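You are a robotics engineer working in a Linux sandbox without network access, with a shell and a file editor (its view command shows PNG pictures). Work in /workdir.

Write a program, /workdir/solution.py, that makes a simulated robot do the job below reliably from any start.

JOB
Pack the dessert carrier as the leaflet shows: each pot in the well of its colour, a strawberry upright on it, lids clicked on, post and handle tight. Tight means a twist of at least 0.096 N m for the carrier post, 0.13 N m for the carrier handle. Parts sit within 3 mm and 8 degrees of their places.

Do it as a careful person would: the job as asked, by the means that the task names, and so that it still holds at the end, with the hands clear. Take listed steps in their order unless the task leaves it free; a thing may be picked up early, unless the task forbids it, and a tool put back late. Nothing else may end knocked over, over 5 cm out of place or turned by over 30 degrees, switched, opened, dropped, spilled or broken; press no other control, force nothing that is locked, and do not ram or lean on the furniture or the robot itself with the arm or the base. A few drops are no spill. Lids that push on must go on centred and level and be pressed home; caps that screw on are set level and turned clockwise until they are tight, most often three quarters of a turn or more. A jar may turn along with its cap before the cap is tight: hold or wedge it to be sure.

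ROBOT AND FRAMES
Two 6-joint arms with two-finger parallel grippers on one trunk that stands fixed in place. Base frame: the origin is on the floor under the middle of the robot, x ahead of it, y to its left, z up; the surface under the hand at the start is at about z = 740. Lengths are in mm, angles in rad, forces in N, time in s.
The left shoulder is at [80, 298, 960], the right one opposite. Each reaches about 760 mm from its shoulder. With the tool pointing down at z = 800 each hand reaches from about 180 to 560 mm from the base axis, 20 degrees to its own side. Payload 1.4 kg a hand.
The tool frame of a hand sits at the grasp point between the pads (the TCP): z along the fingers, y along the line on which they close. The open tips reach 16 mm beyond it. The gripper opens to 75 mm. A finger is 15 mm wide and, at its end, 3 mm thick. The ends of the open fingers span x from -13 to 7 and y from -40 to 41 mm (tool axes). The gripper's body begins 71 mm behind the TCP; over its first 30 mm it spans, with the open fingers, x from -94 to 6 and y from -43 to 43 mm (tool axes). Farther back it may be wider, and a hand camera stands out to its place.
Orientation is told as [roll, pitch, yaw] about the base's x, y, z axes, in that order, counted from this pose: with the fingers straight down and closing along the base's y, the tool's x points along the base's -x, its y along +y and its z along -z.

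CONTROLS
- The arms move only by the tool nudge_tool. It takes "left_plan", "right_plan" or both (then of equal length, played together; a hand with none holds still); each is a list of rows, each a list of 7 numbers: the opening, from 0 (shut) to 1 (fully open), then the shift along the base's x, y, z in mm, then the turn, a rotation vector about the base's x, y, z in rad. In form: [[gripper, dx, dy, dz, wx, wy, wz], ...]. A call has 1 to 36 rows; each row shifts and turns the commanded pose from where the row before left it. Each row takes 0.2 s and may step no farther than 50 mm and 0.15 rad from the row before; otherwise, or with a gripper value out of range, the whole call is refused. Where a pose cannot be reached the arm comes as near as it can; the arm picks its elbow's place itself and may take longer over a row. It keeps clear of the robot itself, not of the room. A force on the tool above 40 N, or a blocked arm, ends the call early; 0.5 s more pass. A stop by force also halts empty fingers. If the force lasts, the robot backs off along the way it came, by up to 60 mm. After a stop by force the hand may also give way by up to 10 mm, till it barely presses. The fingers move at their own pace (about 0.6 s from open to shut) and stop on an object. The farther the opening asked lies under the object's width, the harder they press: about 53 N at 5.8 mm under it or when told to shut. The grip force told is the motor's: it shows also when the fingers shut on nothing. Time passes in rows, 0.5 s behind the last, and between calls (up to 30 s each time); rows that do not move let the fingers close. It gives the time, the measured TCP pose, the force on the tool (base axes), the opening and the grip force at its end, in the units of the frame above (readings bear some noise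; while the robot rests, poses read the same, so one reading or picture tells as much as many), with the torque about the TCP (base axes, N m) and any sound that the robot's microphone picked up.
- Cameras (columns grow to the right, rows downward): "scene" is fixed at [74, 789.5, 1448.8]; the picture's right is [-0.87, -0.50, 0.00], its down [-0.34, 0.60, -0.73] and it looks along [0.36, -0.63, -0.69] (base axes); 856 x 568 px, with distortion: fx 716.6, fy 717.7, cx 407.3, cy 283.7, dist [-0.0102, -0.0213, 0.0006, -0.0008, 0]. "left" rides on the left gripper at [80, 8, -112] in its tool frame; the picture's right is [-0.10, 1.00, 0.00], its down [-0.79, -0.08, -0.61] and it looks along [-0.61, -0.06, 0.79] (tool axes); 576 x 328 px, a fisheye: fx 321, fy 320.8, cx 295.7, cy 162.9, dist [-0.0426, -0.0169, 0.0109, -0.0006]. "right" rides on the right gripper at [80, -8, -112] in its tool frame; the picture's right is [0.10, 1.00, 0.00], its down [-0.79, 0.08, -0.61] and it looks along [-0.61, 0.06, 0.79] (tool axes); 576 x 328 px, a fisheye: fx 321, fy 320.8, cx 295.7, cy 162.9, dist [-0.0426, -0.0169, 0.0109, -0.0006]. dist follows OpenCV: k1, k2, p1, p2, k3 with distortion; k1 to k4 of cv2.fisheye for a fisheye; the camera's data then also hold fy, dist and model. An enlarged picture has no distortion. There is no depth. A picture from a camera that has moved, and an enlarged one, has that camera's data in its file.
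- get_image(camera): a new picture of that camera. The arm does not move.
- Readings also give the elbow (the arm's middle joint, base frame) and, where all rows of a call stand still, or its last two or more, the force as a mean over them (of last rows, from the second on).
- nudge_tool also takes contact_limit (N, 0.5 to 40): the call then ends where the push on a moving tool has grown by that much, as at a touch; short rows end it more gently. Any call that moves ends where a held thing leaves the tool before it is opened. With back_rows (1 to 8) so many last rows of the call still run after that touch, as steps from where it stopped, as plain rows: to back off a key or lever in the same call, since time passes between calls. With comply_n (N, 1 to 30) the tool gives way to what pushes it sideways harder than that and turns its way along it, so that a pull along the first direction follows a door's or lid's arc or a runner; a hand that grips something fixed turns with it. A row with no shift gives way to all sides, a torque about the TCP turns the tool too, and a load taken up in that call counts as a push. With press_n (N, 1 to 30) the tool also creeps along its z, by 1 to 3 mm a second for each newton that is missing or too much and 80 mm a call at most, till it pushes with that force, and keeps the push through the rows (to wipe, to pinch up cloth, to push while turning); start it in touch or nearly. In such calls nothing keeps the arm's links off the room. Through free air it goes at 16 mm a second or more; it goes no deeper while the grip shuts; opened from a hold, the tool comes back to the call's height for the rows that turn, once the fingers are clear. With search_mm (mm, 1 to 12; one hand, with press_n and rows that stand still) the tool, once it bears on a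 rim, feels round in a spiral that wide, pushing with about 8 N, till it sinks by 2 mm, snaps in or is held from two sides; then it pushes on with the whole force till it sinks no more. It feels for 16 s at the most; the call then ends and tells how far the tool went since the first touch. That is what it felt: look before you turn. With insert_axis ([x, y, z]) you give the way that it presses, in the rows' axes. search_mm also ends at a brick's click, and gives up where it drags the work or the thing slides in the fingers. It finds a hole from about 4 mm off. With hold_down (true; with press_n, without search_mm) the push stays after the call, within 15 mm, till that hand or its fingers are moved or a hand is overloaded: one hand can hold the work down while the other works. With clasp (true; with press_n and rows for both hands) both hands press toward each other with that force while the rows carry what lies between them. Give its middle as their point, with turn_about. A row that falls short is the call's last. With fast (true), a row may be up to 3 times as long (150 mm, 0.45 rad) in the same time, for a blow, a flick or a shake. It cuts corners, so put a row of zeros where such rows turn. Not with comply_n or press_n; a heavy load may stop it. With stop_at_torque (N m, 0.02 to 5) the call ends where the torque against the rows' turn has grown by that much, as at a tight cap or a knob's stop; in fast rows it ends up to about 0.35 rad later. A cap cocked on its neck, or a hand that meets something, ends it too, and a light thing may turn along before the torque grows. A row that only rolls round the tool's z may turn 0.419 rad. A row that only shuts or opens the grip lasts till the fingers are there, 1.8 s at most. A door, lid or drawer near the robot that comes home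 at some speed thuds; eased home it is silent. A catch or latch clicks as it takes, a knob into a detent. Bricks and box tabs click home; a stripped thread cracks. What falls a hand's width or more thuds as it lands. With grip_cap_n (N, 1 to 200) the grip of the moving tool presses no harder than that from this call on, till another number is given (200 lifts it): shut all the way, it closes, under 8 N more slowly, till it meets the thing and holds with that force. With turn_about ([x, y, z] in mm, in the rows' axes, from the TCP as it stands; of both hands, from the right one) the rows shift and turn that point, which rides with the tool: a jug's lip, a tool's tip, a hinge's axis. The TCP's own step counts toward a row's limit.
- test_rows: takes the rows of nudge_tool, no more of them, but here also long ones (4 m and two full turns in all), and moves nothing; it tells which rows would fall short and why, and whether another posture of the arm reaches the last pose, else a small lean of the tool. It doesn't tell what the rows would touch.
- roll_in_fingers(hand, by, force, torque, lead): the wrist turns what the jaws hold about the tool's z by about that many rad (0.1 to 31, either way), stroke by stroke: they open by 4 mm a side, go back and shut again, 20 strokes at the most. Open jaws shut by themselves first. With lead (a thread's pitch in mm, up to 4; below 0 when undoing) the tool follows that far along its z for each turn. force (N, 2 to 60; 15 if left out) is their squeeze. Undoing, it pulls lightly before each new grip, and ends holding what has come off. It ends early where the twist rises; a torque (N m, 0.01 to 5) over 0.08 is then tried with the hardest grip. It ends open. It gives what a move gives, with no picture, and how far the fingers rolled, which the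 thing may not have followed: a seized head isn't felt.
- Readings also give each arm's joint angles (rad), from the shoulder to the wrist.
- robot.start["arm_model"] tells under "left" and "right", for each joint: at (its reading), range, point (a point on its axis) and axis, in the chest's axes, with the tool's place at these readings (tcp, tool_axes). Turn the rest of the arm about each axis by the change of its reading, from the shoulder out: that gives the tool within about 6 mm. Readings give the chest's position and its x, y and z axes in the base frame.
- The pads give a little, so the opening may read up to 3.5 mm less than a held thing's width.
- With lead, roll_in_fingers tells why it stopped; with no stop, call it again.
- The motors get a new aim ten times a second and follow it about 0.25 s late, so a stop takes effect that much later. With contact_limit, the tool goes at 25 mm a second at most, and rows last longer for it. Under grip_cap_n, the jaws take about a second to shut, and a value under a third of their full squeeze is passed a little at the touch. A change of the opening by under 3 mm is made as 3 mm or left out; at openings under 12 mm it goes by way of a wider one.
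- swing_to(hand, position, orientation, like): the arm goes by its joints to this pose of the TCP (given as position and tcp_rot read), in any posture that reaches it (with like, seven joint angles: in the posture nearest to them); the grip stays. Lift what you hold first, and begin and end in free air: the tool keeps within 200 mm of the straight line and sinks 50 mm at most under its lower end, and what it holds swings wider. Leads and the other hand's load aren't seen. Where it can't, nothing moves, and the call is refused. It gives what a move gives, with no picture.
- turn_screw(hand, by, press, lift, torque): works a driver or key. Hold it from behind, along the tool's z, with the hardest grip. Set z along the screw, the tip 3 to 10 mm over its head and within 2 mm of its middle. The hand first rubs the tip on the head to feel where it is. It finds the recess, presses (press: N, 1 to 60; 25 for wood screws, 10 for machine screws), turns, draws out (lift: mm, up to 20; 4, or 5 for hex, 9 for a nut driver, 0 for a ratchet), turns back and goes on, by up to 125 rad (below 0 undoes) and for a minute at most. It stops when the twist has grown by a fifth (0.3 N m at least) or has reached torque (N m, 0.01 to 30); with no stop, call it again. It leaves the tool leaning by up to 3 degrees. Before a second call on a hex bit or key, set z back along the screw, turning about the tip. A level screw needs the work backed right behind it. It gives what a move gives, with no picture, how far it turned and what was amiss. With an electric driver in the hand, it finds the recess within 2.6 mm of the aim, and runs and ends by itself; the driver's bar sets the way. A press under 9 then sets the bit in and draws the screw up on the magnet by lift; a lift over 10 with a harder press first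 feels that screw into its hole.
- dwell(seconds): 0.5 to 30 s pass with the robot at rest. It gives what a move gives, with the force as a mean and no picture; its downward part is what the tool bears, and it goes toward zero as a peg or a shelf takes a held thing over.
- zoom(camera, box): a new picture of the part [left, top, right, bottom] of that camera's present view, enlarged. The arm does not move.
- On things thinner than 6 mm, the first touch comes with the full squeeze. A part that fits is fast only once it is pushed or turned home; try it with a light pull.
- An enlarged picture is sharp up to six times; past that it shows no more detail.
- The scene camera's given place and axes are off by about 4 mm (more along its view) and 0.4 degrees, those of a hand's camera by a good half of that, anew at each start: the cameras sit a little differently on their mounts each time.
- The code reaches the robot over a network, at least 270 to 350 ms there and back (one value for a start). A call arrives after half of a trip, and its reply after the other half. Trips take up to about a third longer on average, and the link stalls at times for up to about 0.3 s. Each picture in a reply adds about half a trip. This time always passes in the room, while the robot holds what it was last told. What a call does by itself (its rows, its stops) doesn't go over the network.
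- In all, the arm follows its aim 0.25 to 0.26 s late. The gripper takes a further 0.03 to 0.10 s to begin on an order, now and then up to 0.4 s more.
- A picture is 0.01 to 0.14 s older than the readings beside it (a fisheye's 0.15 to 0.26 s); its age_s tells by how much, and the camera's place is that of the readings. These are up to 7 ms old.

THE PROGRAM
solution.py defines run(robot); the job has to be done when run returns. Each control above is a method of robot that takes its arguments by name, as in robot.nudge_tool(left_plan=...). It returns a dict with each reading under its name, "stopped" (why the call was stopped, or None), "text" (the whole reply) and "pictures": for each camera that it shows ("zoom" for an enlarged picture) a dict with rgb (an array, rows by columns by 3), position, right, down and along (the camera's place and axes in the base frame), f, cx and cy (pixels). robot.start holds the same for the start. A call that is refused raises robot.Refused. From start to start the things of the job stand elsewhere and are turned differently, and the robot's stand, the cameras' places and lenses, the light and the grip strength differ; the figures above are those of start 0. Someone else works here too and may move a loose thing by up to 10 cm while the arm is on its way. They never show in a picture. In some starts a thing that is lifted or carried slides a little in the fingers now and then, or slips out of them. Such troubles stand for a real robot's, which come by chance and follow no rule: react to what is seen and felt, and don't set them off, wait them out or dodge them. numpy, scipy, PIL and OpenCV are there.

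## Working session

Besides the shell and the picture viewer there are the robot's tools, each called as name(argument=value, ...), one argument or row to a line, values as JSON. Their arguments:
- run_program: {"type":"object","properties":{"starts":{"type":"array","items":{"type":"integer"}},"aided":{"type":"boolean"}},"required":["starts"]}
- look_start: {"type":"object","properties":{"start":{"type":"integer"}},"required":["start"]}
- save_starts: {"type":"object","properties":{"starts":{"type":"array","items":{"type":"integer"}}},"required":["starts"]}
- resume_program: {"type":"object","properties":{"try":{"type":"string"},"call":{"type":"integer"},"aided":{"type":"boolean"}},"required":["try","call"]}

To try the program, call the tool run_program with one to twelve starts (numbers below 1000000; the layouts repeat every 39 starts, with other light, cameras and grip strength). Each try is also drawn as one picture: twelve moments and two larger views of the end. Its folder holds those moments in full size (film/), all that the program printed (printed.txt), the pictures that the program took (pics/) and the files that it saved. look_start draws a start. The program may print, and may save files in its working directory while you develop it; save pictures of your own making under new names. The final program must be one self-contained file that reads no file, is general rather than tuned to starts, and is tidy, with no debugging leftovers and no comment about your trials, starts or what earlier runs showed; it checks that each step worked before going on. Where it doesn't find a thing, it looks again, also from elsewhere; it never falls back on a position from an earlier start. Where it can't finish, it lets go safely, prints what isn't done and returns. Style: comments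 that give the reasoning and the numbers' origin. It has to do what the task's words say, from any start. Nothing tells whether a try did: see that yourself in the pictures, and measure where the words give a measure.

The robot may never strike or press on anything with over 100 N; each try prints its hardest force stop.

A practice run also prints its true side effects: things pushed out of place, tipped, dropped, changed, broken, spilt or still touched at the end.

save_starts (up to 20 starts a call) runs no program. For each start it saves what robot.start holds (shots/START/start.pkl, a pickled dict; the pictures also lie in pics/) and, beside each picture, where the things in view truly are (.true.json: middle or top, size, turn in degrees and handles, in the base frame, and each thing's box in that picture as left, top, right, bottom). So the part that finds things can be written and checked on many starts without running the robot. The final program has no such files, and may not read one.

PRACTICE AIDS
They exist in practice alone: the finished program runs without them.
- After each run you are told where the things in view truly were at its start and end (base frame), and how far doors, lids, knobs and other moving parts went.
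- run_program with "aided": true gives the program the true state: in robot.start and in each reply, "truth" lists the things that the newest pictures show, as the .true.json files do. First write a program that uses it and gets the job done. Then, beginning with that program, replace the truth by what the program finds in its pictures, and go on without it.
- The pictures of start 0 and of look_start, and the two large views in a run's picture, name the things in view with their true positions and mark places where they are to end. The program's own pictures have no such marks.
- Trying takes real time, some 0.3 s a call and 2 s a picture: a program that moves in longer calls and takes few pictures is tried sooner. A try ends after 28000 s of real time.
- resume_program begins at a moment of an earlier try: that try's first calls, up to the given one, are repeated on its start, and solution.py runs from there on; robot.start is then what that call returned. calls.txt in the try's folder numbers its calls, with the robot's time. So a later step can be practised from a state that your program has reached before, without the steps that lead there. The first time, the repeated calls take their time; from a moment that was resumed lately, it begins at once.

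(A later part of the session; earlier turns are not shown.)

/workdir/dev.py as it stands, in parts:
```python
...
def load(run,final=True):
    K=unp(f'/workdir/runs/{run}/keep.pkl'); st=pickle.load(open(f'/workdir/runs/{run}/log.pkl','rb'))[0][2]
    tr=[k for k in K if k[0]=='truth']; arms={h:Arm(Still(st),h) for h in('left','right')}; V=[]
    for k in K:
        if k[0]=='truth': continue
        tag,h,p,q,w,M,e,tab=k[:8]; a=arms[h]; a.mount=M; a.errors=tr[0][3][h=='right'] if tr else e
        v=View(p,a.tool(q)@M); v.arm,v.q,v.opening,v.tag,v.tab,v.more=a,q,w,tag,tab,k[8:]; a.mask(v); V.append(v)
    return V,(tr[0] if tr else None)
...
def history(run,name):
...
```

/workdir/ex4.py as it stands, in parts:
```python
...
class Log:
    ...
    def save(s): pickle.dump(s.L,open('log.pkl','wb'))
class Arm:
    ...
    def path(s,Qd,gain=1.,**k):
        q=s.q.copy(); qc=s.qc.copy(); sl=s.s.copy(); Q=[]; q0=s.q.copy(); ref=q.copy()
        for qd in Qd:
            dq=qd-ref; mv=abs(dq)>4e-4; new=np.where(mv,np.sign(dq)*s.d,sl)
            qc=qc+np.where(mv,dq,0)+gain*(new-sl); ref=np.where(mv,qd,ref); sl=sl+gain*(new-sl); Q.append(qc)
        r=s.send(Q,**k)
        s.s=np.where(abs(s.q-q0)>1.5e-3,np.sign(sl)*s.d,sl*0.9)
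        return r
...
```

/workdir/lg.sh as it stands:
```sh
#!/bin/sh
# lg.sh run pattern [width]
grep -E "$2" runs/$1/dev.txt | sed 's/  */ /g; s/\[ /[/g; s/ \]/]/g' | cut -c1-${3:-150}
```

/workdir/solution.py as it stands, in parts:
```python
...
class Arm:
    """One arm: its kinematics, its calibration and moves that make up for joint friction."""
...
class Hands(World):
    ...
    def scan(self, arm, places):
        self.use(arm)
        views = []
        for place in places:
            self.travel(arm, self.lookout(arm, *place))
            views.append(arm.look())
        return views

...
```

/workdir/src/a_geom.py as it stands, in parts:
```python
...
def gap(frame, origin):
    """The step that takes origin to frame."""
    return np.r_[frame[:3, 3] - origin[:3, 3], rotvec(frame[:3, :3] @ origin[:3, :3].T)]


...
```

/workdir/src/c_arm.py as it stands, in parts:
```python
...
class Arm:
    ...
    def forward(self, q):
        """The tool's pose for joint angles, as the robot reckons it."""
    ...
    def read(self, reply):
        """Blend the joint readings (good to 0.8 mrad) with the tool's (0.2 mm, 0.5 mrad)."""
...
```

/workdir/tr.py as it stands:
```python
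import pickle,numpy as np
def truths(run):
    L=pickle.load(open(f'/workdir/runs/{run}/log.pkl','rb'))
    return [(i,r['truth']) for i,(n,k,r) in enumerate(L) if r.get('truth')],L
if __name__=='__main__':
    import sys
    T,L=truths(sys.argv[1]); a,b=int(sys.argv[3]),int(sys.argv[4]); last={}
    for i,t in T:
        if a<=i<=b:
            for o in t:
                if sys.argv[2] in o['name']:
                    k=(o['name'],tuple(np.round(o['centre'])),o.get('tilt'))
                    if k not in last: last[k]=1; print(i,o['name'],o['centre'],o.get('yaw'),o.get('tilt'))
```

```bash
cd /workdir && cat dev.py | head -70; cat log_tail.py; cat modes.py
```

```text
import glob,pickle,time,json,os,sys
exec(''.join(open(f).read() for f in sorted(glob.glob('/workdir/src/*.py'))))
np.set_printoptions(linewidth=200,suppress=True,precision=2)
COL=dict(table=(170,140,110),white=(255,255,255),black=(0,0,0),grey=(110,110,110),yellow=(0,255,255),pink=(200,150,255),purple=(200,0,160),brown=(20,60,120),red=(0,0,255),blue=(255,60,0),wood=(90,170,210),green=(80,200,80),floor=(0,120,255))
def classimg(v): return sum(v.classes[k][...,None]*np.array(c) /255 for k,c in COL.items()).astype(np.uint8)
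def big(v,z=2): return cv2.resize(v.picture['rgb'][...,::-1].copy(),None,fx=z,fy=z,interpolation=cv2.INTER_CUBIC)
def dots(im,uv,z,col,r=12):
    for a in uv:
        if np.isfinite(a).all() and abs(a).max()<5000: cv2.circle(im,tuple(int(t) for t in((a+.5)*z-.5)*16),r,col,-1,cv2.LINE_AA,4)
def draw(f,z=2,k=0,im=None):
    v,fr=f.place(f.x)[k][:2]; im=big(v,z) if im is None else im
    for i,P,uv,n,c in f.seen:
        if i==k: dots(im,uv,z,(0,0,255),14); dots(im,v.pixels(apply(fr,P)),z,(0,255,0))
    return im
def sheet(ims,cols,path='/workdir/v/a.png'):
    h=max(i.shape[0] for i in ims); w=max(i.shape[1] for i in ims); ims=[np.pad(i,((0,h-i.shape[0]),(0,w-i.shape[1]),(0,0))) for i in ims]
    ims+=[ims[0]*0]*(-len(ims)%cols); cv2.imwrite(path,np.vstack([np.hstack(ims[i:i+cols]) for i in range(0,len(ims),cols)]))
class Still:
    class Refused(Exception): pass
    def __init__(s,st): s.start=st
    def get_image(s,camera): return s.start
def start(s): return pickle.load(open(f'/workdir/shots/{s}/start.pkl','rb'))
DEG=np.array([1,1,1,57.3,57.3,57.3])
def unp(p):
    f=open(p,'rb'); K=[]
    while True:
        try: K.append(pickle.load(f))
        except Exception: return K[0] if K and isinstance(K[0],list) else K
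def load(run,final=True):
    K=unp(f'/workdir/runs/{run}/keep.pkl'); st=pickle.load(open(f'/workdir/runs/{run}/log.pkl','rb'))[0][2]
    tr=[k for k in K if k[0]=='truth']; arms={h:Arm(Still(st),h) for h in('left','right')}; V=[]
    for k in K:
        if k[0]=='truth': continue
        tag,h,p,q,w,M,e,tab=k[:8]; a=arms[h]; a.mount=M; a.errors=tr[0][3][h=='right'] if tr else e
        v=View(p,a.tool(q)@M); v.arm,v.q,v.opening,v.tag,v.tab,v.more=a,q,w,tag,tab,k[8:]; a.mask(v); V.append(v)
    return V,(tr[0] if tr else None)
def crop(v,P,r=70,z=3,im=None):
    u=v.project(np.array(P)).astype(int); im=big(v,z) if im is None else im; im=np.pad(im,((r*z*2,)*2,(r*z*2,)*2,(0,0))); u=u.clip(0,[575,327])
    return im[(u[1]+r)*z:(u[1]+3*r)*z,(u[0]+r)*z:(u[0]+3*r)*z]
def tagxy(v): return eval(v.tag[v.tag.index('['):])

def history(run,name):
    L=pickle.load(open(f'/workdir/runs/{run}/log.pkl','rb')); a=Arm(Still(L[0][2]),name); C=a.forward(a.q); H=[]
    for i,(n,k,r) in enumerate(L):
        if n=='swing_to' and k['hand']==name: C=pose(k['position'],Rotation.from_euler('xyz',k['orientation']).as_matrix()@DOWN_AXES)
        if n=='nudge_tool' and name+'_plan' in k:
            rows=[]
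            for row in k[name+'_plan']: C=nudged(C,np.array(row[1:])); rows.append(a.backward(C))
            a.read(r); H.append((i,np.array(rows),a.q.copy(),a.width,a.force,a.torque))
    return a,H
def world(run,n):
    g=dict(globals()); L=pickle.load(open(f'/workdir/runs/{run}/log.pkl','rb'))
    KK=[BASE,POST,PACK,*POTS.values(),BERRY,LID,DISC,LAID_HANDLE,HANDLE]+[k for k in list(globals().values()) if isinstance(k,Kind)]
    class U(pickle.Unpickler):
        def persistent_load(s,p): return {'tilted':lambda:tilted(KK[p[1]],p[2]),'robot':lambda:Still(L[0][2]),'kind':lambda:KK[p[1]],'cls':lambda:globals()[p[1]],'none':lambda:None}[p[0]]()
    return U(open(f'/workdir/runs/{run}/ck_{n}.pkl','rb')).load()
def say(*a): pass
def keep(*a): pass
def show(W): print([(t.kind.name[:4],*map(int,t.frame[:3,3]),t.trust) for t in W.sighted])


import pickle as _pk, time as _tm, traceback as _tb
np.set_printoptions(linewidth=200,suppress=True,precision=2)
class _Log:
    def __init__(s,r): s._r=r; s.start=r.start; s.Refused=r.Refused; s.L=[('start',{},r.start)]; s.f=open('dev.txt','w'); s.k=open('keep.pkl','wb')
    def __getattr__(s,n):
        f=getattr(s._r,n)
        def g(**k):
            r=f(**k); s.L.append((n,k,{a:b for a,b in r.items() if a not in('pictures','text')}))
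            if r.get('stopped'): s.say('STOPPED',n,r['stopped'])
            if r.get('heard'): s.say('SOUND',r['heard'])
            if 'short by' in r.get('text',''): s.say('SHORT',r['text'][r['text'].index('short by')-90:][:120])
            return r
        return g
    def say(s,*a): print(len(s.L)-1,*a,file=s.f,flush=True)
DEG=np.array([1,1,1,57.3,57.3,57.3])
def keep(tag,v,*more): _pk.dump((f'{len(LOG.L)-1} '+tag,v.arm.name,v.picture,v.q,v.opening,v.arm.mount.copy(),v.arm.errors.copy(),v.arm.table,*more),LOG.k)
_run=run
def run(robot):
    global say,KEEP,LOG
    L=LOG=_Log(robot); say=L.say; KEEP=[]; t=_tm.time()
    if RESUME.endswith('.pkl'):
        def init(s,r):
            s.__dict__.update(restore(RESUME).__dict__)
            for t in s.sighted+s.packed: t.inspected=False
            for a in s.arms: a.motors=getattr(a,'motors',a.q); a.snapped=False; a.aimed=getattr(a,'aimed',a.forward(a.command))
        Packer.__init__=init
    try: _run(L)
    except Exception: say(_tb.format_exc()); print(_tb.format_exc()[-700:])
    finally:
        _pk.dump(L.L,open('log.pkl','wb')); L.k.close(); print('real',round(_tm.time()-t),'cpu',round(_tm.process_time()),'calls',len(L.L),'MB',__import__('resource').getrusage(0).ru_maxrss//1024)

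import copyreg as _cr, os as _os
class _P(_pk.Pickler):
    def persistent_id(s,o):
        if o is LOG: return ('robot',)
        if isinstance(o,Kind) and o.upright is not o: return ('tilted',_KINDS.index(o.upright),round(np.degrees(np.arccos(o.lying[2,2].clip(-1,1)))))
        if isinstance(o,Kind): return ('kind',_KINDS.index(o))
        if isinstance(o,type) and o.__name__ in globals() and globals()[o.__name__] is o and o.__module__==Kind.__module__: return ('cls',o.__name__)
        if isinstance(o,View): return ('none',)
class _U(_pk.Unpickler):
    def persistent_load(s,p): return {'tilted':lambda:tilted(_KINDS[p[1]],p[2]),'robot':lambda:LOG,'kind':lambda:_KINDS[p[1]],'cls':lambda:globals()[p[1]],'none':lambda:None}[p[0]]()
_KINDS=[BASE,POST,PACK,*POTS.values(),BERRY,LID,DISC,LAID_HANDLE,HANDLE]+[k for k in list(globals().values()) if isinstance(k,Kind)]
def checkpoint(W,tag):
    say('CKPT',tag,LOG.L[-1][2].get('t')); W.dev_last=tag
    with open(f'ck_{len(LOG.L)-1}.pkl','wb') as f: _P(f).dump(W)
def restore(path): return _U(open(path,'rb')).load()
import dv,sys
M=eval(sys.argv[1]); T=int(sys.argv[2]) if len(sys.argv)>2 else 2; R=sys.argv[3] if len(sys.argv)>3 else ''
open('/workdir/ex12.py','w').write(f'''

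TRIES={T}; RESUME='/workdir/runs/{R}'
MODES={[(dv.start(s)['right_position']+dv.start(s)['left_position'],m) for s,m in M.items()]!r}
def dev_steps(W,S):
    p=np.r_[W.robot.start.get('right_position',[0]*3),W.robot.start.get('left_position',[0]*3)]; mode=next((m for q,m in MODES if norm(p-q)<8),'all')
    if hasattr(W,'dev_last'): S=S[[n for n,_ in S].index(W.dev_last)+1:]; mode=MODES[0][1] if MODES else 'all'
    if mode=='tip':
        def tip():
            t=min(W.loose(BERRY),key=lambda t:norm(t.frame[:2,3]-(299,314))); a=W.arms[0]; W.use(a); a.opening=39
            for yaw in YAWS[::4]:
                for lean in (0.26,-0.3):
                    g=W.hovering(a,t.frame@grasp(GRIPS[BERRY],yaw,lean))
                    if W.roomy(a,g,15): W.travel(a,g); keep('tip',a.look(),t.frame)
        return [S[0],('tip',tip)]
    if mode=='grip':
        def around_it(kind):
            t=min(W.loose(kind),key=lambda t:abs(norm(t.frame[:2,3]-W.arms[int(t.frame[1,3]<0)].root[:2])-370)); a=W.arms[int(t.frame[1,3]<0)]
            sh=grasps(GRIPS[kind],YAWS); c=W.rate_pick(a,t,t.frame@sh)+LEAN_COSTS[:,None]; g=sh[np.unravel_index(c.argmin(),c.shape)]
            GRIPS[kind]=GRIPS[kind]._replace(force=1); W.take(a,t,g); a.held=None; return a,a.width
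        def row(a,w,n=1,**k):
            for j in range(1):
                r=W.robot.nudge_tool(**{{a.name+'_plan':[[w/75,0,0,.1*(-1)**i,0,0,0] for i in range(2*n)] if n else [[w/75,0,0,0,0,0,0]]}},**k); a.read(r)
            return f"{{a.width}}/{{a.squeeze}}"
        def wait(a): a.read(W.robot.dwell(seconds=.5)); return f"{{a.width}}/{{a.squeeze}}"
        def done(a,kind): a.grip(GRIPS[kind].opening); W.move(a,backed(a.tool(),60),16)
        def pos():
            a,w=around_it(BERRY); say('EXP pos',w); o=w+.6
            for rep in range(22):
                row(a,o+5,0,grip_cap_n=200); r=row(a,o,0); f=a.squeeze; say('E pos',round(o,1),r,row(a,o,1) if f>1.2 else '')
                o+=np.clip((f-2.4)/2.3,-.6,.6)
            done(a,BERRY)
        def cap(kind,c,n):
            a,w=around_it(kind); say('EXP cap',kind.name,w)
            for rep in range(n):
                row(a,w+9+rep%5*.7,0,grip_cap_n=200); say('E cap',kind.name[:3],c,row(a,0,0,grip_cap_n=c),row(a,0,1))
            done(a,kind)
        return [S[0],('e1',pos),('e2',lambda:cap(BERRY,1,20)),('e3',lambda:cap(LID,2,8)),S[-1]]
    if mode[:4]=='drop':
        rng=np.random.default_rng(int(abs(p).sum()*10)); P=list(POTS.values()); rng.shuffle(P); D=[]
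        def drop(kind,onbase):
            a=W.fetch(kind); t=a.held; g=raised(a.tool(),40)
            if onbase: g=g.copy(); g[:3,3]=W.base.frame[:3,3]+[*rng.uniform(-60,60,2),g[2,3]-TABLE+25]; g=W.put_poses(t,upright(*g[:2,3],TABLE+100)); g=g[a.room(a.solve(g)).argmax()]
            g=nudged(g,np.r_[0,0,0,rng.uniform(.25,.5)*heading(rng.uniform(0,7))])
            if a.room(a.solve(g))<0: g=raised(a.tool(),40)
            W.travel(a,g); a.held=None; a.opening=OPEN; to=(W.base.frame[:3,3]-g[:3,3])*[1,1,0]; to=to/norm(to)*50
            a.glide(a.line(a.tool(),shifted(a.tool(),to+UP*10))) or a.grip(OPEN); D.append(kind); W.move(a,a.above(a.tool(),960),30)
        def views():
            W.robot.dwell(seconds=10); T={{}}
            for a in W.arms:
                for pl in LOOKOUTS:
                    keep('again',*W.scan(a,[pl]))
                    for t in LOG.L[-1][2].get('truth') or []: T[(t['name'],tuple(t['centre']))]=t
            W.dev_truth=list(T.values())
        def close():
            for t in W.dev_truth:
                if t.get('tilt',0)>5 and 'handle' not in t['name']:
                    c=np.array(t['centre']); a=min(W.arms,key=lambda a:norm(a.root[:2]-c[:2])); W.use(a); say('FALLEN',t['name'],t['centre'],t['tilt'],t['yaw'])
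                    for turn in(-1.2,0,1.2):
                        g=W.eyeing(a,c,turn,1010,0.3)
                        if g is not None: W.travel(a,g); keep('close '+t['name'],a.look(),t)
        kinds=[POST,PACK,P[0],P[1],BERRY,BERRY,LID,LID]; on=rng.permutation(8)<2
        if mode=='drop1': on[:]=0; on[0]=1
        def safe(f,*a):
            def g():
                try: f(*a)
                except Trouble as e: say('TROUBLE',e); [setattr(a,'held',None) for a in W.arms]
            return g
        return [S[0],*[(f'drop {{k}}',safe(drop,K,o)) for k,(K,o) in enumerate(zip(kinds,on))],('views',safe(views)),('close',safe(close))]
    pick={{'lid':lambda n:'find' in n or 'yellow' in n or 'brown' in n,'handle':lambda n:not any(w in n for w in('pot','pack')),'base':lambda n:any(w in n for w in('find','base','post')),'all':lambda n:True,'fruit':lambda n:'find' in n or 'pot' in n,'find':lambda n:'find' in n}}[mode]
    return [s for s in S if pick(s[0]) or 'back' in s[0]]
''')
```

```bash
cd /workdir && cat > t_d1.py <<'E'
exec(open('dev.py').read())
a,H=history('031_start208','right')
print(a.limits.T)
for i,rows,q,w,f,t in H:
    if 784<=i<=801: print(i,len(rows),'cmd',rows[-1].round(3),'q',q.round(3),w,f)
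E
python3 t_d1.py; python3 tr.py 031_start208 handle 700 835 | cut -c1-150 | tail -12;  python3 tr.py 031_start208 base 700 835 | cut -c1-150 | tail -8
```

```text
[[-2.54 -1.5   0.55 -1.5   0.07 -2.02]
 [ 2.98  2.02  3.01  1.5   3.07  2.02]]
786 26 cmd [ 0.66  0.8   0.75  1.4   0.99 -1.34] q [ 0.65  0.87  0.63  1.32  1.01 -1.36] 42.3 [-3.72 -2.06 -2.1 ]
788 9 cmd [ 0.72  0.76  0.92  1.19  0.99 -1.27] q [ 0.7   0.86  0.8   1.27  1.   -1.31] 42.3 [3.32 2.2  0.79]
790 7 cmd [ 0.75  0.76  0.98  1.1   1.03 -1.22] q [ 0.74  0.86  0.86  1.18  1.02 -1.26] 42.3 [3.03 1.94 0.55]
791 5 cmd [ 0.76  0.8   0.87  1.21  1.   -1.23] q [ 0.74  0.86  0.74  1.29  1.01 -1.26] 42.3 [-1.28 -1.15 -0.34]
792 8 cmd [ 0.74  0.75  0.98  1.11  0.99 -1.22] q [ 0.74  0.85  0.87  1.18  1.   -1.25] 42.3 [2.99 2.16 0.88]
793 5 cmd [ 0.74  0.87  0.88  1.21  0.99 -1.26] q [ 0.74  0.93  0.75  1.28  1.   -1.28] 42.3 [-2.87 -2.1  -0.87]
794 6 cmd [ 0.74  0.77  0.98  1.11  1.02 -1.23] q [ 0.74  0.87  0.87  1.18  1.01 -1.27] 42.3 [2.73 2.39 0.42]
795 1 cmd [ 0.74  0.86  0.88  1.18  1.01 -1.26] q [ 0.74  0.91  0.78  1.24  1.01 -1.28] 42.3 [-2.6 -1.2 -0.9]
796 1 cmd [ 0.74  0.86  0.88  1.18  1.01 -1.26] q [ 0.74  0.92  0.76  1.28  1.01 -1.28] 20.2 [-2.84 -1.92  0.07]
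797 1 cmd [ 0.74  0.86  0.88  1.18  1.01 -1.26] q [ 0.74  0.92  0.76  1.28  1.01 -1.28] 20.2 [-2.17 -1.87  0.71]
798 1 cmd [ 0.74  0.9   0.77  1.28  1.01 -1.28] q [ 0.74  0.96  0.64  1.3   1.   -1.27] 19.9 [-12.7 -11.6   2.2]
799 1 cmd [ 0.74  0.9   0.77  1.28  1.01 -1.28] q [ 0.74  0.99  0.62  1.31  1.   -1.3 ] 31.8 [-4.24 -3.31 -0.85]
800 8 cmd [ 0.73  0.86  0.57  1.44  0.99 -1.29] q [ 0.74  0.97  0.53  1.19  0.99 -1.3 ] 32.0 [-12.85  -8.69  -8.5 ]
801 28 cmd [-0.53 -0.08  1.73  1.41  1.54 -0.01] q [-0.22 -0.01  1.81  1.25  1.71  0.19] 31.8 [1.67 0.09 0.62]
818 carrier handle [435.0, 91.0, 890.0] 41.0 0
700 carrier base [406.0, 61.0, 754.0] -87.0 0
798 carrier base [412.0, 67.0, 755.0] -87.0 0
799 carrier base [415.0, 71.0, 754.0] -88.0 0
800 carrier base [435.0, 91.0, 754.0] -95.0 0
```

```bash
cd /workdir && cat > t_d1.py <<'E'
exec(open('dev.py').read())
a,H=history('031_start208','right')
for i,rows,q,w,f,t in H[::12]+[h for h in H if 750<h[0]<770]:
    print(i,len(rows),'cmd-q',((rows[-1]-q)*1e3).round(),'q',q.round(2),'cart',gap(a.forward(rows[-1]),a.forward(q))[:3].round(1))
E
python3 t_d1.py; ./lg.sh 031_start208 'STOPPED|SHORT' | head -20
```

```text
1 15 cmd-q [ -7. -11.   9.   8.  -7.  -6.] q [-0.5  -0.03  1.69  1.48  1.59 -0.  ] cart [-4.2  1.7  0.6]
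47 17 cmd-q [ -4. -16.  10.   8.   5.  14.] q [-0.53 -0.06  1.72  1.4   1.56 -0.04] cart [-5.   1.5  1.2]
83 3 cmd-q [ 3. -5. -4. -5. -2.  3.] q [0.48 0.56 1.96 0.26 1.67 0.47] cart [2.3 3.2 3.1]
111 7 cmd-q [  3. -19. -23.  12.   0.   2.] q [-0.28  0.1   2.16  0.54  1.57  0.07] cart [ 6.7 -0.8 11.4]
124 1 cmd-q [-1. -5. -5.  8. -2. -3.] q [0.83 0.96 0.89 1.17 1.79 1.47] cart [-0.  -0.2  3.8]
465 1 cmd-q [ 2. -5. -3.  3.  3.  3.] q [0.47 0.58 1.97 0.22 1.54 0.  ] cart [0.9 1.1 2.3]
480 9 cmd-q [ -6. -21.   6. 134.   4.  -5.] q [ 0.67  0.86  0.59  1.33  1.3  -1.13] cart [-23.6 -23.6   1.2]
549 6 cmd-q [ 11.   8.  10. -14.  20.   8.] q [ 0.29  0.47  2.14  0.18  1.52 -0.05] cart [-2.8  0.3 -4.6]
562 5 cmd-q [-2. 20. -1. 12.  3.  2.] q [0.83 0.6  1.59 0.62 1.56 0.08] cart [-2.6 -4.6 -8.8]
631 7 cmd-q [  5.   7.  21. -19. -10.  10.] q [ 0.98  0.62  1.74  0.66  1.14 -1.47] cart [-6.  -2.  -7.1]
645 5 cmd-q [ 2. 23. 16. -2.  8.  3.] q [ 0.65  0.9   1.03  0.98  1.19 -1.14] cart [ -5.2  -4.2 -16.1]
660 7 cmd-q [ -5.  11.   2. -19.  -6.  -7.] q [0.25 0.9  1.29 0.61 1.56 0.07] cart [ 2.5 -1.1 -5.2]
674 5 cmd-q [-1. 19.  8.  8.  4.  2.] q [0.83 0.86 0.92 1.02 1.55 0.08] cart [ -2.5  -4.4 -11.6]
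690 22 cmd-q [ 10. -24. -10.  -4. -19.  11.] q [0.55 0.12 2.05 0.16 0.62 0.46] cart [-4.6  3.7 14.2]
762 1 cmd-q [ -0. -19.  49. -24.   7.   9.] q [ 0.81  0.77  0.98  0.98  1.32 -0.53] cart [-2.7 -4.1 -4.7]
791 5 cmd-q [ 19. -65. 130. -74. -15.  29.] q [ 0.74  0.86  0.74  1.29  1.02 -1.26] cart [-14.9   3.   -2.2]
819 12 cmd-q [-354.  -19. -126.  135. -172. -255.] q [-0.43 -0.14  1.89  1.29  1.72  0.22] cart [-41.5 -41.8  34.9]
856 11 cmd-q [-146. -172.   25.  149. -192.  -60.] q [0.3  0.33 1.39 1.07 1.72 0.05] cart [-44.4 -36.   45.9]
893 12 cmd-q [ -69. -164.   52.  157. -137.   14.] q [ 0.84  0.21  1.56  1.26  1.66 -0.02] cart [-42.3 -38.4  33.8]
753 21 cmd-q [ 11. -15.  29. -32.  -2.  11.] q [ 0.76  0.61  1.03  1.06  1.3  -0.58] cart [-3.7  5.  -0.1]
755 7 cmd-q [ 14. -22.  74. -52.  26.  29.] q [ 0.79  0.68  1.09  0.94  1.31 -0.56] cart [-6.3 -0.8 -9.8]
757 7 cmd-q [ 15. -16.  66. -46.  27.  32.] q [ 0.81  0.72  1.1   0.88  1.32 -0.54] cart [ -6.7  -0.8 -10.6]
758 5 cmd-q [ -1. -17.  44. -23.  -2.   9.] q [ 0.81  0.74  1.06  0.93  1.3  -0.54] cart [-3.5 -3.  -4.1]
759 5 cmd-q [ -1. -69.  61. -44.  23.  26.] q [ 0.81  0.73  1.1   0.89  1.31 -0.53] cart [ 0.8 -3.8 16.6]
760 5 cmd-q [  0. -58.  43. -28.  25.   9.] q [ 0.8   0.73  1.07  0.89  1.31 -0.53] cart [ 1.3 -3.9 16.7]
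761 6 cmd-q [ 12. -16.  45. -17.  25.  24.] q [ 0.81  0.77  1.03  0.95  1.33 -0.53] cart [-6.6 -2.8 -5.7]
762 1 cmd-q [ -0. -19.  49. -24.   7.   9.] q [ 0.81  0.77  0.98  0.98  1.32 -0.53] cart [-2.7 -4.1 -4.7]
763 1 cmd-q [ -0. -23.  52. -36.  11.  12.] q [ 0.81  0.78  0.98  0.99  1.32 -0.54] cart [-0.8 -3.1 -3.2]
764 1 cmd-q [ -0. -23.  52. -36.  11.  12.] q [ 0.81  0.78  0.98  0.99  1.32 -0.54] cart [-0.8 -3.1 -3.2]
765 36 cmd-q [22. 26.  8. 18. 30. 43.] q [0.84 0.75 1.02 0.97 1.74 0.66] cart [ -9.7   0.5 -15.8]
766 6 cmd-q [21. 33. -6. 28. 24. 30.] q [0.85 0.77 1.   1.01 1.79 0.82] cart [ -9.6   0.7 -15.5]
767 1 cmd-q [ -1. -12.   7.  -2.   1.   4.] q [0.84 0.76 1.   1.01 1.79 0.81] cart [-0.  -0.9  4. ]
768 1 cmd-q [ -0. -12.   7.  10.   7.   7.] q [0.84 0.76 1.   1.   1.78 0.81] cart [-1.4 -3.   3.4]
769 7 cmd-q [ 18. -36. -21.  33.  21.  27.] q [0.85 0.72 0.92 1.11 1.78 0.81] cart [-7.2  1.5 22.3]
227 STOPPED nudge_tool stopped in row 5 (left hand): the torque grew by the amount asked; the commanded pose is now the measured one
240 STOPPED nudge_tool stopped in row 3 (left hand): the torque grew by the amount asked; the commanded pose is now the measured one
733 STOPPED nudge_tool stopped in row 4 (left hand): the torque grew by the amount asked; the commanded pose is now the measured one
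780 STOPPED nudge_tool stopped in row 33 (left hand): the torque grew by the amount asked; the commanded pose is now the measured one
```

```bash
cd /workdir && cat > t_d1.py <<'E'
exec(open('dev.py').read())
a,H=history('031_start208','right')
for i,rows,q,w,f,t in H:
    if 769<=i<=786 or 476<=i<=484:
        print(i,len(rows),'cmd-q',((rows[-1]-q)*1e3).round(),'q',q.round(2),'cart',gap(a.forward(rows[-1]),a.forward(q))[:3].round(1))
        if i in(786,): print(np.c_[rows,a.forward(rows)[:,:3,3]].round(2))
E
python3 t_d1.py; grep -E "^(769|77[0-9]|78[0-6]) travel" runs/031_start208/dev.txt
```

```text
476 1 cmd-q [ 3. -6. 13. -5.  4.  3.] q [ 0.7   0.96  0.94  1.02  1.3  -1.09] cart [-1.8 -0.3 -0.3]
477 1 cmd-q [ 3. -9. 21. -9.  4.  3.] q [ 0.7   0.97  0.93  1.02  1.3  -1.09] cart [-2.5 -0.9 -1.3]
478 8 cmd-q [ -7. -40.   3.   2.  -8.  -3.] q [ 0.67  0.93  0.77  1.24  1.3  -1.13] cart [ 2.1 -1.  18.9]
480 9 cmd-q [ -6. -21.   6. 134.   4.  -5.] q [ 0.67  0.86  0.59  1.33  1.3  -1.13] cart [-23.6 -23.6   1.2]
481 24 cmd-q [ -8. -14.   5.   7.  -5.   6.] q [-0.52 -0.06  1.73  1.4   1.55 -0.02] cart [-3.3  1.3  2. ]
769 7 cmd-q [ 18. -36. -21.  33.  21.  27.] q [0.85 0.72 0.92 1.11 1.78 0.81] cart [-7.2  1.5 22.3]
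770 19 cmd-q [ -0. -25.   2.  12.  26.   5.] q [-0.53 -0.05  1.73  1.4   1.54 -0.03] cart [-6.3 -1.1  5. ]
786 26 cmd-q [ 12. -66. 123.  72. -20.  15.] q [ 0.64  0.87  0.63  1.32  1.01 -1.36] cart [-37.  -16.   -6.4]
[[  -0.53   -0.05    1.73    1.39    1.55   -0.03  259.73 -412.8  1014.87]
 [  -0.49   -0.02    1.69    1.37    1.53   -0.07  277.83 -411.6  1015.37]
 [  -0.43    0.03    1.64    1.36    1.53   -0.14  298.53 -407.8  1016.37]
 [  -0.37    0.07    1.59    1.34    1.52   -0.2   319.73 -401.5  1017.07]
 [  -0.31    0.11    1.54    1.32    1.51   -0.27  341.13 -392.6  1017.47]
 [  -0.25    0.15    1.5     1.31    1.5    -0.34  362.33 -380.9  1017.57]
 [  -0.2     0.19    1.45    1.29    1.48   -0.41  382.93 -366.4  1017.27]
 [  -0.14    0.23    1.4     1.28    1.46   -0.47  402.63 -349.2  1016.77]
 [  -0.08    0.27    1.36    1.26    1.44   -0.54  420.93 -329.3  1015.97]
 [  -0.02    0.31    1.31    1.26    1.41   -0.61  437.53 -306.9  1014.77]
 [   0.03    0.36    1.26    1.25    1.38   -0.67  452.13 -282.1  1013.27]
 [   0.09    0.4     1.21    1.24    1.35   -0.73  464.33 -255.1  1011.47]
 [   0.15    0.44    1.17    1.24    1.32   -0.8   473.83 -226.3  1009.27]
 [   0.21    0.48    1.12    1.27    1.28   -0.86  473.93 -197.1  1005.67]
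 [   0.26    0.52    1.07    1.27    1.24   -0.92  477.43 -165.8  1002.67]
 [   0.32    0.56    1.02    1.28    1.21   -0.99  477.43 -133.5   999.37]
 [   0.38    0.61    0.98    1.29    1.17   -1.05  474.03 -100.7   995.67]
 [   0.44    0.65    0.93    1.31    1.13   -1.11  467.03  -67.8   991.67]
 [   0.5     0.69    0.88    1.33    1.09   -1.18  456.33  -35.1   987.17]
 [   0.56    0.73    0.83    1.35    1.05   -1.24  441.83   -3.2   982.47]
 [   0.62    0.77    0.78    1.38    1.01   -1.3   426.43   23.5   977.97]
 [   0.65    0.79    0.76    1.39    1.     -1.33  416.93   37.6   975.47]
 [   0.66    0.8     0.75    1.4     0.99   -1.34  413.33   42.5   974.57]
 [   0.66    0.8     0.75    1.4     0.99   -1.34  413.33   42.5   974.57]
 [   0.66    0.8     0.75    1.4     0.99   -1.34  413.33   42.5   974.57]
 [   0.66    0.8     0.75    1.4     0.99   -1.34  413.33   42.5   974.57]]
769 travel right 845.8858956732853 -1.0 [ 253.07 -405.47 1020.  ]
770 travel left 845.147644167775 -4.0 [374.33  64.3  972.92]
784 travel left 845.1655591574248 0.0 [ 253.07  405.47 1020.  ]
785 travel right 844.9911768759558 -4.0 [419.94  25.58 967.97]
```

```bash
cd /workdir && cat > t_d2.py <<'E'
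exec(open('dev.py').read())
import sys
A=[]
for run in sorted(os.listdir('runs')):
    if run[:3]<'022' or not os.path.exists(f'runs/{run}/log.pkl'): continue
    for name in('left','right'):
        try: a,H=history(run,name)
        except Exception as e: continue
        prev=0
        for i,rows,q,w,f,t in H:
            d=rows[-1]-q; big=abs(d).max()>0.075
            if big and not prev and len(rows)<36: print(run,name,i,len(rows),(d*1e3).round(),q.round(2),f.round(), 'max pitch row',rows[rows[:,3].argmax()][3:].round(2))
            prev=big
            A.append(np.r_[q,d])
np.save('qq.npy',np.array(A))
E
timeout 500 python3 t_d2.py | cut -c1-170 | awk 'NR<=70'
```

```text
024_start44 left 201 17 [ 810. -384.  213.  164.   17.   81.] [-0.22  0.61  1.42  0.87  1.57 -0.02] [ 2. -0.  0.] max pitch row [1.03 1.58 0.06]
024_start49 left 263 13 [   9.   59.   67. -104.   19.   15.] [0.78 0.54 1.61 0.69 1.49 0.04] [ 2. -1. -1.] max pitch row [ 0.9   1.48 -0.05]
024_start51 left 594 4 [ 0. 76. 50. -7.  3. -1.] [ 0.56  0.81  1.28  0.95  1.28 -1.08] [-2.  1. 13.] max pitch row [ 0.94  1.28 -1.09]
024_start51 right 532 4 [-5. 77. 46. 19.  0. -6.] [0.7  0.53 1.78 0.6  1.52 0.05] [-1. -0. 16.] max pitch row [0.62 1.52 0.04]
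024_start51 right 624 4 [-6. 76. 43.  6.  3.  1.] [ 0.56  0.82  1.26  0.95  1.27 -1.14] [-2. -1. 13.] max pitch row [ 0.96  1.27 -1.14]
024_start54 right 60 28 [   8.   36.   87. -108.   -8.   15.] [ 0.46  0.68  1.24  1.27  1.28 -1.66] [-2. -1. -1.] max pitch row [ 1.29  1.27 -1.67]
024_start58 left 441 4 [ 0. 83. 38. 17. -2.  3.] [0.7  0.87 1.18 0.81 1.62 0.47] [-1.  0. 12.] max pitch row [0.83 1.62 0.48]
024_start58 left 535 4 [  2.  78.  35. -20.  95.   1.] [0.33 0.81 1.37 0.94 1.33 1.49] [-1.  1. 14.] max pitch row [0.92 1.43 1.49]
024_start67 left 266 15 [  58.   38.  126. -145.  -25.  -29.] [ 0.39  0.36  1.89  0.52  1.42 -0.27] [ 1. -0. -1.] max pitch row [ 0.6   1.5  -0.08]
024_start67 right 336 17 [ 16.  19. -35.  86.   8.   7.] [-0.11  0.61  0.88  1.52  1.78  0.98] [ 1. -0.  2.] max pitch row [1.61 1.79 0.99]
024_start67 right 418 17 [ 11.  25. -21.  82.   8.   8.] [-0.11  0.61  0.87  1.52  1.78  0.98] [ 0. -0. -1.] max pitch row [1.61 1.79 0.99]
025_start41 right 223 4 [-2. 76. 35. 14.  4.  1.] [ 0.52  0.62  1.58  0.72  1.48 -0.25] [-2. -1. 14.] max pitch row [ 0.74  1.49 -0.25]
025_start41 right 261 4 [-2. 85. 23. 13.  1.  1.] [ 0.43  1.01  0.88  1.08  1.4  -0.67] [ 0.  0. 11.] max pitch row [ 1.09  1.4  -0.67]
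026_start1 right 692 4 [-4. 78. 28. 24. -3. -1.] [0.93 0.64 1.54 0.72 1.56 0.01] [-1. -2. 13.] max pitch row [0.74 1.56 0.01]
026_start1 right 744 4 [-5. 84. 30. 87. 14. -2.] [ 0.87  0.91  1.13  0.58  1.35 -0.35] [-1. -1. 10.] max pitch row [ 0.67  1.36 -0.35]
026_start11 left 239 29 [  631.   560.  -622.   394.  -247. -1678.] [-0.21  0.22  1.99  0.68  1.59 -0.03] [-0. -0. -1.] max pitch row [ 1.24  1.34 -1.73]
026_start11 left 383 17 [ 365.   37.  187. -197. -103. -235.] [0.15 0.17 2.08 0.5  1.61 0.03] [ 2. -0.  0.] max pitch row [0.53 1.63 0.07]
026_start11 right 577 15 [ 10.  53. -80.  48.  10.  21.] [-0.13  0.5   1.03  1.44  1.72  1.01] [-3. -0. -1.] max pitch row [1.49 1.73 1.03]
026_start13 right 62 6 [ -1.  63.   6. -76.  -9.   4.] [ 0.83  0.81  1.59  0.49  1.55 -0.01] [-2. -4. 11.] max pitch row [ 0.44  1.55 -0.01]
026_start13 right 72 6 [ -1.  65.   4. -76.  25.   4.] [ 0.83  0.81  1.59  0.49  1.55 -0.01] [-3. -4. 12.] max pitch row [ 0.44  1.57 -0.01]
026_start14 left 496 19 [-537. -349.  629. -250.  -32. -120.] [ 1.04  0.58  1.33  0.9   1.49 -0.12] [ 2. -2.  0.] max pitch row [ 0.93  1.49 -0.1 ]
026_start14 left 645 4 [ 1. 78. 39. -0.  5.  2.] [ 0.42  0.86  1.15  1.04  1.27 -1.38] [-0.  0. 12.] max pitch row [ 1.04  1.28 -1.38]
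026_start14 left 1035 7 [  8. -27.  78. -36.  22.  41.] [0.62 0.63 1.14 1.14 1.91 1.13] [-0. -0.  1.] max pitch row [1.25 1.92 1.17]
026_start14 right 481 4 [ 4. 80. 37. 21.  1.  2.] [0.76 0.74 1.37 0.73 1.59 0.06] [-1. -1. 14.] max pitch row [0.75 1.59 0.06]
026_start14 right 673 4 [ 7. 63. 76.  8. 24.  1.] [ 0.6   1.07  0.76  1.05  1.26 -0.93] [-3. -0. 12.] max pitch row [ 1.06  1.28 -0.93]
026_start14 right 773 32 [  50.   97. -134.  188.  112.  285.] [0.82 0.74 1.13 0.76 1.88 0.5 ] [ 1. -1.  2.] max pitch row [0.94 1.99 0.79]
026_start16 left 58 15 [  6.  87.  36. -21.  10.  12.] [ 0.58  0.75  1.46  0.51  1.56 -0.03] [ 1. -1. -1.] max pitch row [ 0.56  1.54 -0.1 ]
026_start16 left 911 32 [ -22.   62.  -52.   91.  -37. -178.] [ 0.54  0.6   1.32  0.95  1.24 -0.98] [-1. -1.  1.] max pitch row [ 1.04  1.2  -1.15]
026_start16 right 118 25 [ 18. -77.  80. -49. -11.  15.] [ 0.5   1.02  0.78  1.26  0.99 -1.46] [ 3.  1. -1.] max pitch row [ 1.43  0.98 -1.45]
026_start16 right 121 5 [ 22. -74.  85. -63.   4.  36.] [ 0.65  1.07  0.72  1.17  0.99 -1.27] [3. 1. 0.] max pitch row [ 1.15  0.99 -1.25]
026_start16 right 123 3 [  5. -41.  93. -58. -10.  23.] [ 0.65  1.13  0.57  1.28  0.97 -1.29] [-3. -2. -1.] max pitch row [ 1.22  0.96 -1.27]
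026_start16 right 522 4 [  5.  88.  34. -33.   4.  10.] [0.73 0.94 1.   1.09 1.54 0.05] [-0. -1. 14.] max pitch row [1.06 1.54 0.06]
026_start16 right 539 4 [  5.  84.  35. -33.  -3.   7.] [ 0.75  0.99  0.94  1.11  1.53 -0.11] [ 1.  0. 14.] max pitch row [ 1.08  1.52 -0.11]
026_start16 right 589 4 [ 4. 84. 38. 85. -1.  8.] [0.76 1.04 0.89 0.6  1.55 0.06] [-1. -1. 10.] max pitch row [0.68 1.55 0.07]
026_start16 right 623 4 [  4.  75.  37.  34. -16.   5.] [0.65 1.01 0.9  0.89 1.76 0.62] [-2. -1. 10.] max pitch row [0.92 1.74 0.62]
026_start16 right 721 32 [  35.  108. -135.  186.   93.  268.] [0.81 0.76 1.1  0.79 1.89 0.65] [-1. -1.  1.] max pitch row [0.98 1.98 0.92]
026_start18 left 195 32 [ -32.  166. -245.  377. -170. -804.] [ 0.56  0.7   1.44  0.72  1.33 -0.53] [-0.  1.  1.] max pitch row [ 1.09  1.16 -1.33]
026_start18 left 208 32 [  -98.    73.   -63.    92.  -763. -2531.] [0.64 0.79 1.27 0.98 1.93 1.25] [ 0.  1. -0.] max pitch row [ 1.08  1.17 -1.28]
026_start18 right 464 4 [ 3. 80. 33. 25.  2.  1.] [0.71 0.7  1.46 0.74 1.55 0.07] [-2. -0. 14.] max pitch row [0.77 1.55 0.07]
026_start18 right 495 4 [ -2.  76.  27.  26. -22.  -4.] [0.89 0.95 0.99 1.02 1.9  1.09] [-1. -1. 11.] max pitch row [1.04 1.87 1.09]
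026_start18 right 524 4 [  1.  82.  40.  69. -16.   2.] [0.75 1.03 0.88 0.75 1.73 0.4 ] [-3. -2. 11.] max pitch row [0.82 1.72 0.4 ]
026_start21 left 595 4 [-3. 90. 35.  9.  3.  3.] [ 0.51  0.86  1.15  1.04  1.32 -1.21] [-0. -0. 13.] max pitch row [ 1.05  1.32 -1.2 ]
026_start21 right 515 4 [ 2. 86. 46.  2.  6. -1.] [ 0.6   0.98  0.93  1.1   1.32 -1.19] [-2. -1. 13.] max pitch row [ 1.1   1.32 -1.19]
026_start4 left 536 4 [ 1. 79. 31. 26.  6. -4.] [0.79 0.83 1.23 0.83 1.59 0.05] [-1.  1. 14.] max pitch row [0.86 1.59 0.04]
026_start4 right 506 4 [ -3.  78.  41. -23.  -6.   3.] [ 0.48  0.65  1.54  0.92  1.53 -0.21] [-0. -0. 15.] max pitch row [ 0.89  1.53 -0.21]
026_start4 right 562 4 [ -3.  91.  44.  46. -17.  -2.] [0.57 0.93 1.04 0.91 1.77 0.54] [-2. -2. 14.] max pitch row [0.95 1.75 0.54]
026_start4 right 588 4 [ 1. 82. 45. -3.  2.  1.] [ 0.37  0.9   1.08  1.14  1.31 -1.2 ] [-2. -0. 14.] max pitch row [ 1.13  1.31 -1.19]
026_start6 left 505 4 [-4. 82. 48. 50.  6.  2.] [ 0.49  0.71  1.44  0.63  1.55 -0.09] [-2.  1. 14.] max pitch row [ 0.68  1.55 -0.08]
026_start6 left 785 32 [ -22.   58.  -46.   90.  -34. -160.] [ 0.55  0.51  1.47  0.94  1.27 -0.91] [ 0. -0.  2.] max pitch row [ 1.03  1.23 -1.07]
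026_start6 right 453 4 [-2. 83. 36. 20.  2.  4.] [0.94 0.74 1.35 0.77 1.74 0.43] [-1. -2. 14.] max pitch row [0.79 1.74 0.43]
026_start6 right 533 4 [ 3. 80. 38. 19.  6.  3.] [ 0.73  0.81  1.23  0.85  1.42 -0.79] [-2. -0. 13.] max pitch row [ 0.87  1.43 -0.78]
026_start7 left 477 4 [-3. 80. 40.  0.  6. -0.] [ 0.48  0.81  1.25  1.01  1.34 -1.27] [-2.  0. 13.] max pitch row [ 1.01  1.35 -1.27]
026_start7 left 760 27 [ -27.   77.  -79.  139.  -67. -287.] [ 0.59  0.54  1.41  0.89  1.28 -0.84] [-1.  0.  1.] max pitch row [ 1.03  1.21 -1.13]
026_start7 right 418 4 [-2. 78. 36. 21.  1.  4.] [ 0.74  0.71  1.44  0.8   1.52 -0.09] [-1. -0. 14.] max pitch row [ 0.82  1.52 -0.09]
026_start7 right 523 4 [ 1. 93. 41. 37. 26.  2.] [ 0.57  0.99  0.94  1.04  1.19 -0.92] [-2. -2. 13.] max pitch row [ 1.08  1.22 -0.92]
026_start7 right 636 32 [  65.  183. -274.  365.  268.  639.] [0.78 0.66 1.28 0.72 1.73 0.34] [ 0. -1.  1.] max pitch row [1.09 2.   0.98]
030_start1 left 582 24 [  18.    6.  -19.   13. -110.   14.] [ 1.12 -0.34  2.29  1.2   1.91  1.67] [ 5.  3. -2.] max pitch row [ 1.23  1.23 -1.68]
030_start1 left 820 24 [  9.   7. -17.   6. -95.   9.] [ 1.13 -0.34  2.28  1.2   1.89  1.67] [ 3.  2. -0.] max pitch row [ 1.21  1.21 -1.68]
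030_start11 left 303 17 [ 442.   75.  139. -181.  -93. -218.] [0.11 0.18 2.06 0.5  1.62 0.06] [ 1. -0. -2.] max pitch row [0.52 1.63 0.07]
030_start11 left 685 4 [-3. 80. 37.  1. -1.  3.] [ 0.47  0.74  1.34  1.02  1.33 -1.31] [-2.  1. 13.] max pitch row [ 1.02  1.33 -1.31]
030_start11 left 919 27 [ -28.  109. -126.  213.  -99. -467.] [ 0.58  0.47  1.52  0.88  1.3  -0.76] [ 0. -2. -1.] max pitch row [ 1.09  1.2  -1.23]
030_start11 right 718 4 [ 3. 81. 18. 19.  4.  1.] [ 0.68  0.93  1.03  0.99  1.31 -0.96] [-0. -0. 12.] max pitch row [ 1.01  1.31 -0.96]
030_start11 right 744 4 [ 0. 77. 23. 74.  1.  0.] [0.83 0.5  1.79 0.4  1.53 0.04] [-2. -1. 13.] max pitch row [0.48 1.53 0.04]
030_start11 right 776 4 [-2. 78. 18. 19. -3. -4.] [0.96 1.   0.88 1.1  1.78 1.21] [-1. -1. 10.] max pitch row [1.12 1.78 1.21]
030_start11 right 892 32 [  29.  145. -204.  257.  118.  426.] [0.86 0.68 1.19 0.83 1.78 0.54] [ 1. -1.  1.] max pitch row [1.08 1.9  0.96]
030_start14 left 226 31 [1016.  430.   28. -267.  110.  903.] [-0.27  0.3   1.42  1.17  1.68  0.48] [-2. -1. -1.] max pitch row [1.5  1.79 1.38]
030_start14 left 293 15 [-157.  471. -276. -215.  141.  331.] [ 0.67 -0.14  2.37  0.5   1.32 -0.55] [-0. -1. -1.] max pitch row [ 0.52  1.31 -0.56]
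030_start16 left 554 4 [-2. 85. 37. 22.  2. -3.] [ 0.55  0.51  1.75  0.58  1.55 -0.06] [-1.  0. 16.] max pitch row [ 0.6   1.55 -0.06]
030_start16 left 876 7 [  3. -53.  99. -58.   5.  44.] [ 0.5   0.79  0.82  1.36  1.22 -1.13] [-3.  1. -1.] max pitch row [ 1.3   1.22 -1.09]
030_start16 left 1091 27 [ -26.   89.  -95.  166.  -72. -322.] [ 0.55  0.6   1.3   0.9   1.29 -0.8 ] [1. 0. 1.] max pitch row [ 1.07  1.22 -1.12]
```

```bash
cd /workdir && cp solution.py sol_031.py && cat > ex13.py <<'E'

def run(robot):
    a=Arm(robot,'right'); out=[]
    for swing in (0.6,0.8,1.0,1.2,1.4,1.57,1.8,2.0,2.2):
        for roll in np.arange(-2,2.01,0.25):
            q0=a.q.copy(); q1=np.array([0.0,0.6,0.9,1.0,swing,roll]); q2=q1.copy(); q2[3]=1.53
            path=np.vstack([np.linspace(q0,q1,13)[1:],np.linspace(q1,q2,24)[1:]]); C=a.aimed; rows=[]
            for f in a.forward(path): rows.append([1.0,*map(float,gap(f,C))]); C=f
            r=robot.test_rows(right_plan=rows); out.append((swing,roll,{k:v for k,v in r.items() if k!='pictures'}))
    import pickle; pickle.dump(out,open('scan.pkl','wb'))
    for o in out[34:40:2]: print(o[0],o[1],o[2]['text'][:500])
E
cat src/*.py ex13.py | grep -v '# DEV' > solution.py; python3 -c "import ast;ast.parse(open('solution.py').read())" && echo ok
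```

```text
ok
```

run_program(
  starts=[0],
  aided=true,
)

```text
start 0: the program ran to its end; ended at 53 s after 153 calls; force stops 0; side effects: none; picture: runs/032_start0/film.png
truly, at the start (base frame, mm): carrier base middle [488.0, 64.0, 754.0], turned -92.0 degrees; strawberry fluff pot middle [663.0, 312.0, 770.0], turned -180.0 degrees; small strawberry middle [439.0, 270.0, 755.0], turned -127.0 degrees; lemon fluff pot middle [571.0, 352.0, 770.0], turned -135.0 degrees; small strawberry middle [432.0, 215.0, 755.0], turned -5.0 degrees; chocolate fluff pot middle [645.0, 6.0, 770.0], turned 83.0 degrees; small strawberry middle [565.0, 448.0, 755.0], turned -69.0 degrees; blueberry fluff pot middle [357.0, 500.0, 770.0], turned -40.0 degrees; small strawberry middle [318.0, 46.0, 755.0], turned -50.0 degrees; cool pack middle [485.0, 478.0, 774.0], turned 92.0 degrees; keeper disc middle [699.0, -265.0, 749.0], turned -178.0 degrees; dome lid middle [324.0, -103.0, 759.0], turned -53.0 degrees; dome lid middle [561.0, -159.0, 759.0], turned -169.0 degrees; dome lid middle [437.0, -160.0, 759.0], turned 138.0 degrees; dome lid middle [329.0, -231.0, 759.0], turned -142.0 degrees; carrier post middle [338.0, -329.0, 808.0], turned -96.0 degrees
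truly, at the end (base frame, mm): carrier base middle [488.0, 64.0, 754.0], turned -92.0 degrees; strawberry fluff pot middle [663.0, 312.0, 770.0], turned -180.0 degrees; small strawberry middle [439.0, 270.0, 755.0], turned -127.0 degrees; lemon fluff pot middle [571.0, 352.0, 770.0], turned -135.0 degrees; small strawberry middle [432.0, 215.0, 755.0], turned -5.0 degrees; chocolate fluff pot middle [645.0, 6.0, 770.0], turned 83.0 degrees; small strawberry middle [565.0, 448.0, 755.0], turned -69.0 degrees; blueberry fluff pot middle [357.0, 500.0, 770.0], turned -40.0 degrees; small strawberry middle [318.0, 46.0, 755.0], turned -50.0 degrees; cool pack middle [485.0, 478.0, 774.0], turned 92.0 degrees; keeper disc middle [699.0, -265.0, 749.0], turned -178.0 degrees; dome lid middle [324.0, -103.0, 759.0], turned -53.0 degrees; dome lid middle [561.0, -159.0, 759.0], turned -169.0 degrees; dome lid middle [437.0, -160.0, 759.0], turned 138.0 degrees; dome lid middle [329.0, -231.0, 759.0], turned -142.0 degrees; carrier post middle [338.0, -329.0, 808.0], turned -96.0 degrees
1.0 -2.0 every row is in reach
1.0 -1.5 every row is in reach
1.0 -1.0 every row is in reach
```

```bash
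cd /workdir && cp sol_031.py solution.py; python3 - <<'E'
import pickle,collections
o=pickle.load(open('runs/032_start0/scan.pkl','rb'))
c=collections.Counter(x[2]['text'][:200] for x in o)
for k,v in c.most_common(8): print(v,k)
print([(x[0],x[1]) for x in o if 'every' not in x[2]['text']][:60])
E
```

```text
153 every row is in reach
[]
```

```bash
cd /workdir && cat > ex13.py <<'E'

def run(robot):
    import pickle
    L=pickle.load(open('/workdir/runs/031_start208/log.pkl','rb'))
    k=L[786][1]; print(robot.test_rows(right_plan=k['right_plan'])['text'][:600])
    r=robot.nudge_tool(**k); print(r['text'][:900])
    r=robot.dwell(seconds=2); print(r['right_joint angles'],r['right_position'])
    for i in (788,):
        r=robot.nudge_tool(**L[i][1]); print(r['right_joint angles'],r['right_position'],r['text'][:200])
E
cat src/*.py ex13.py | grep -v '# DEV' > solution.py; python3 -c "import ast;ast.parse(open('solution.py').read())" && echo ok
```

```text
ok
```

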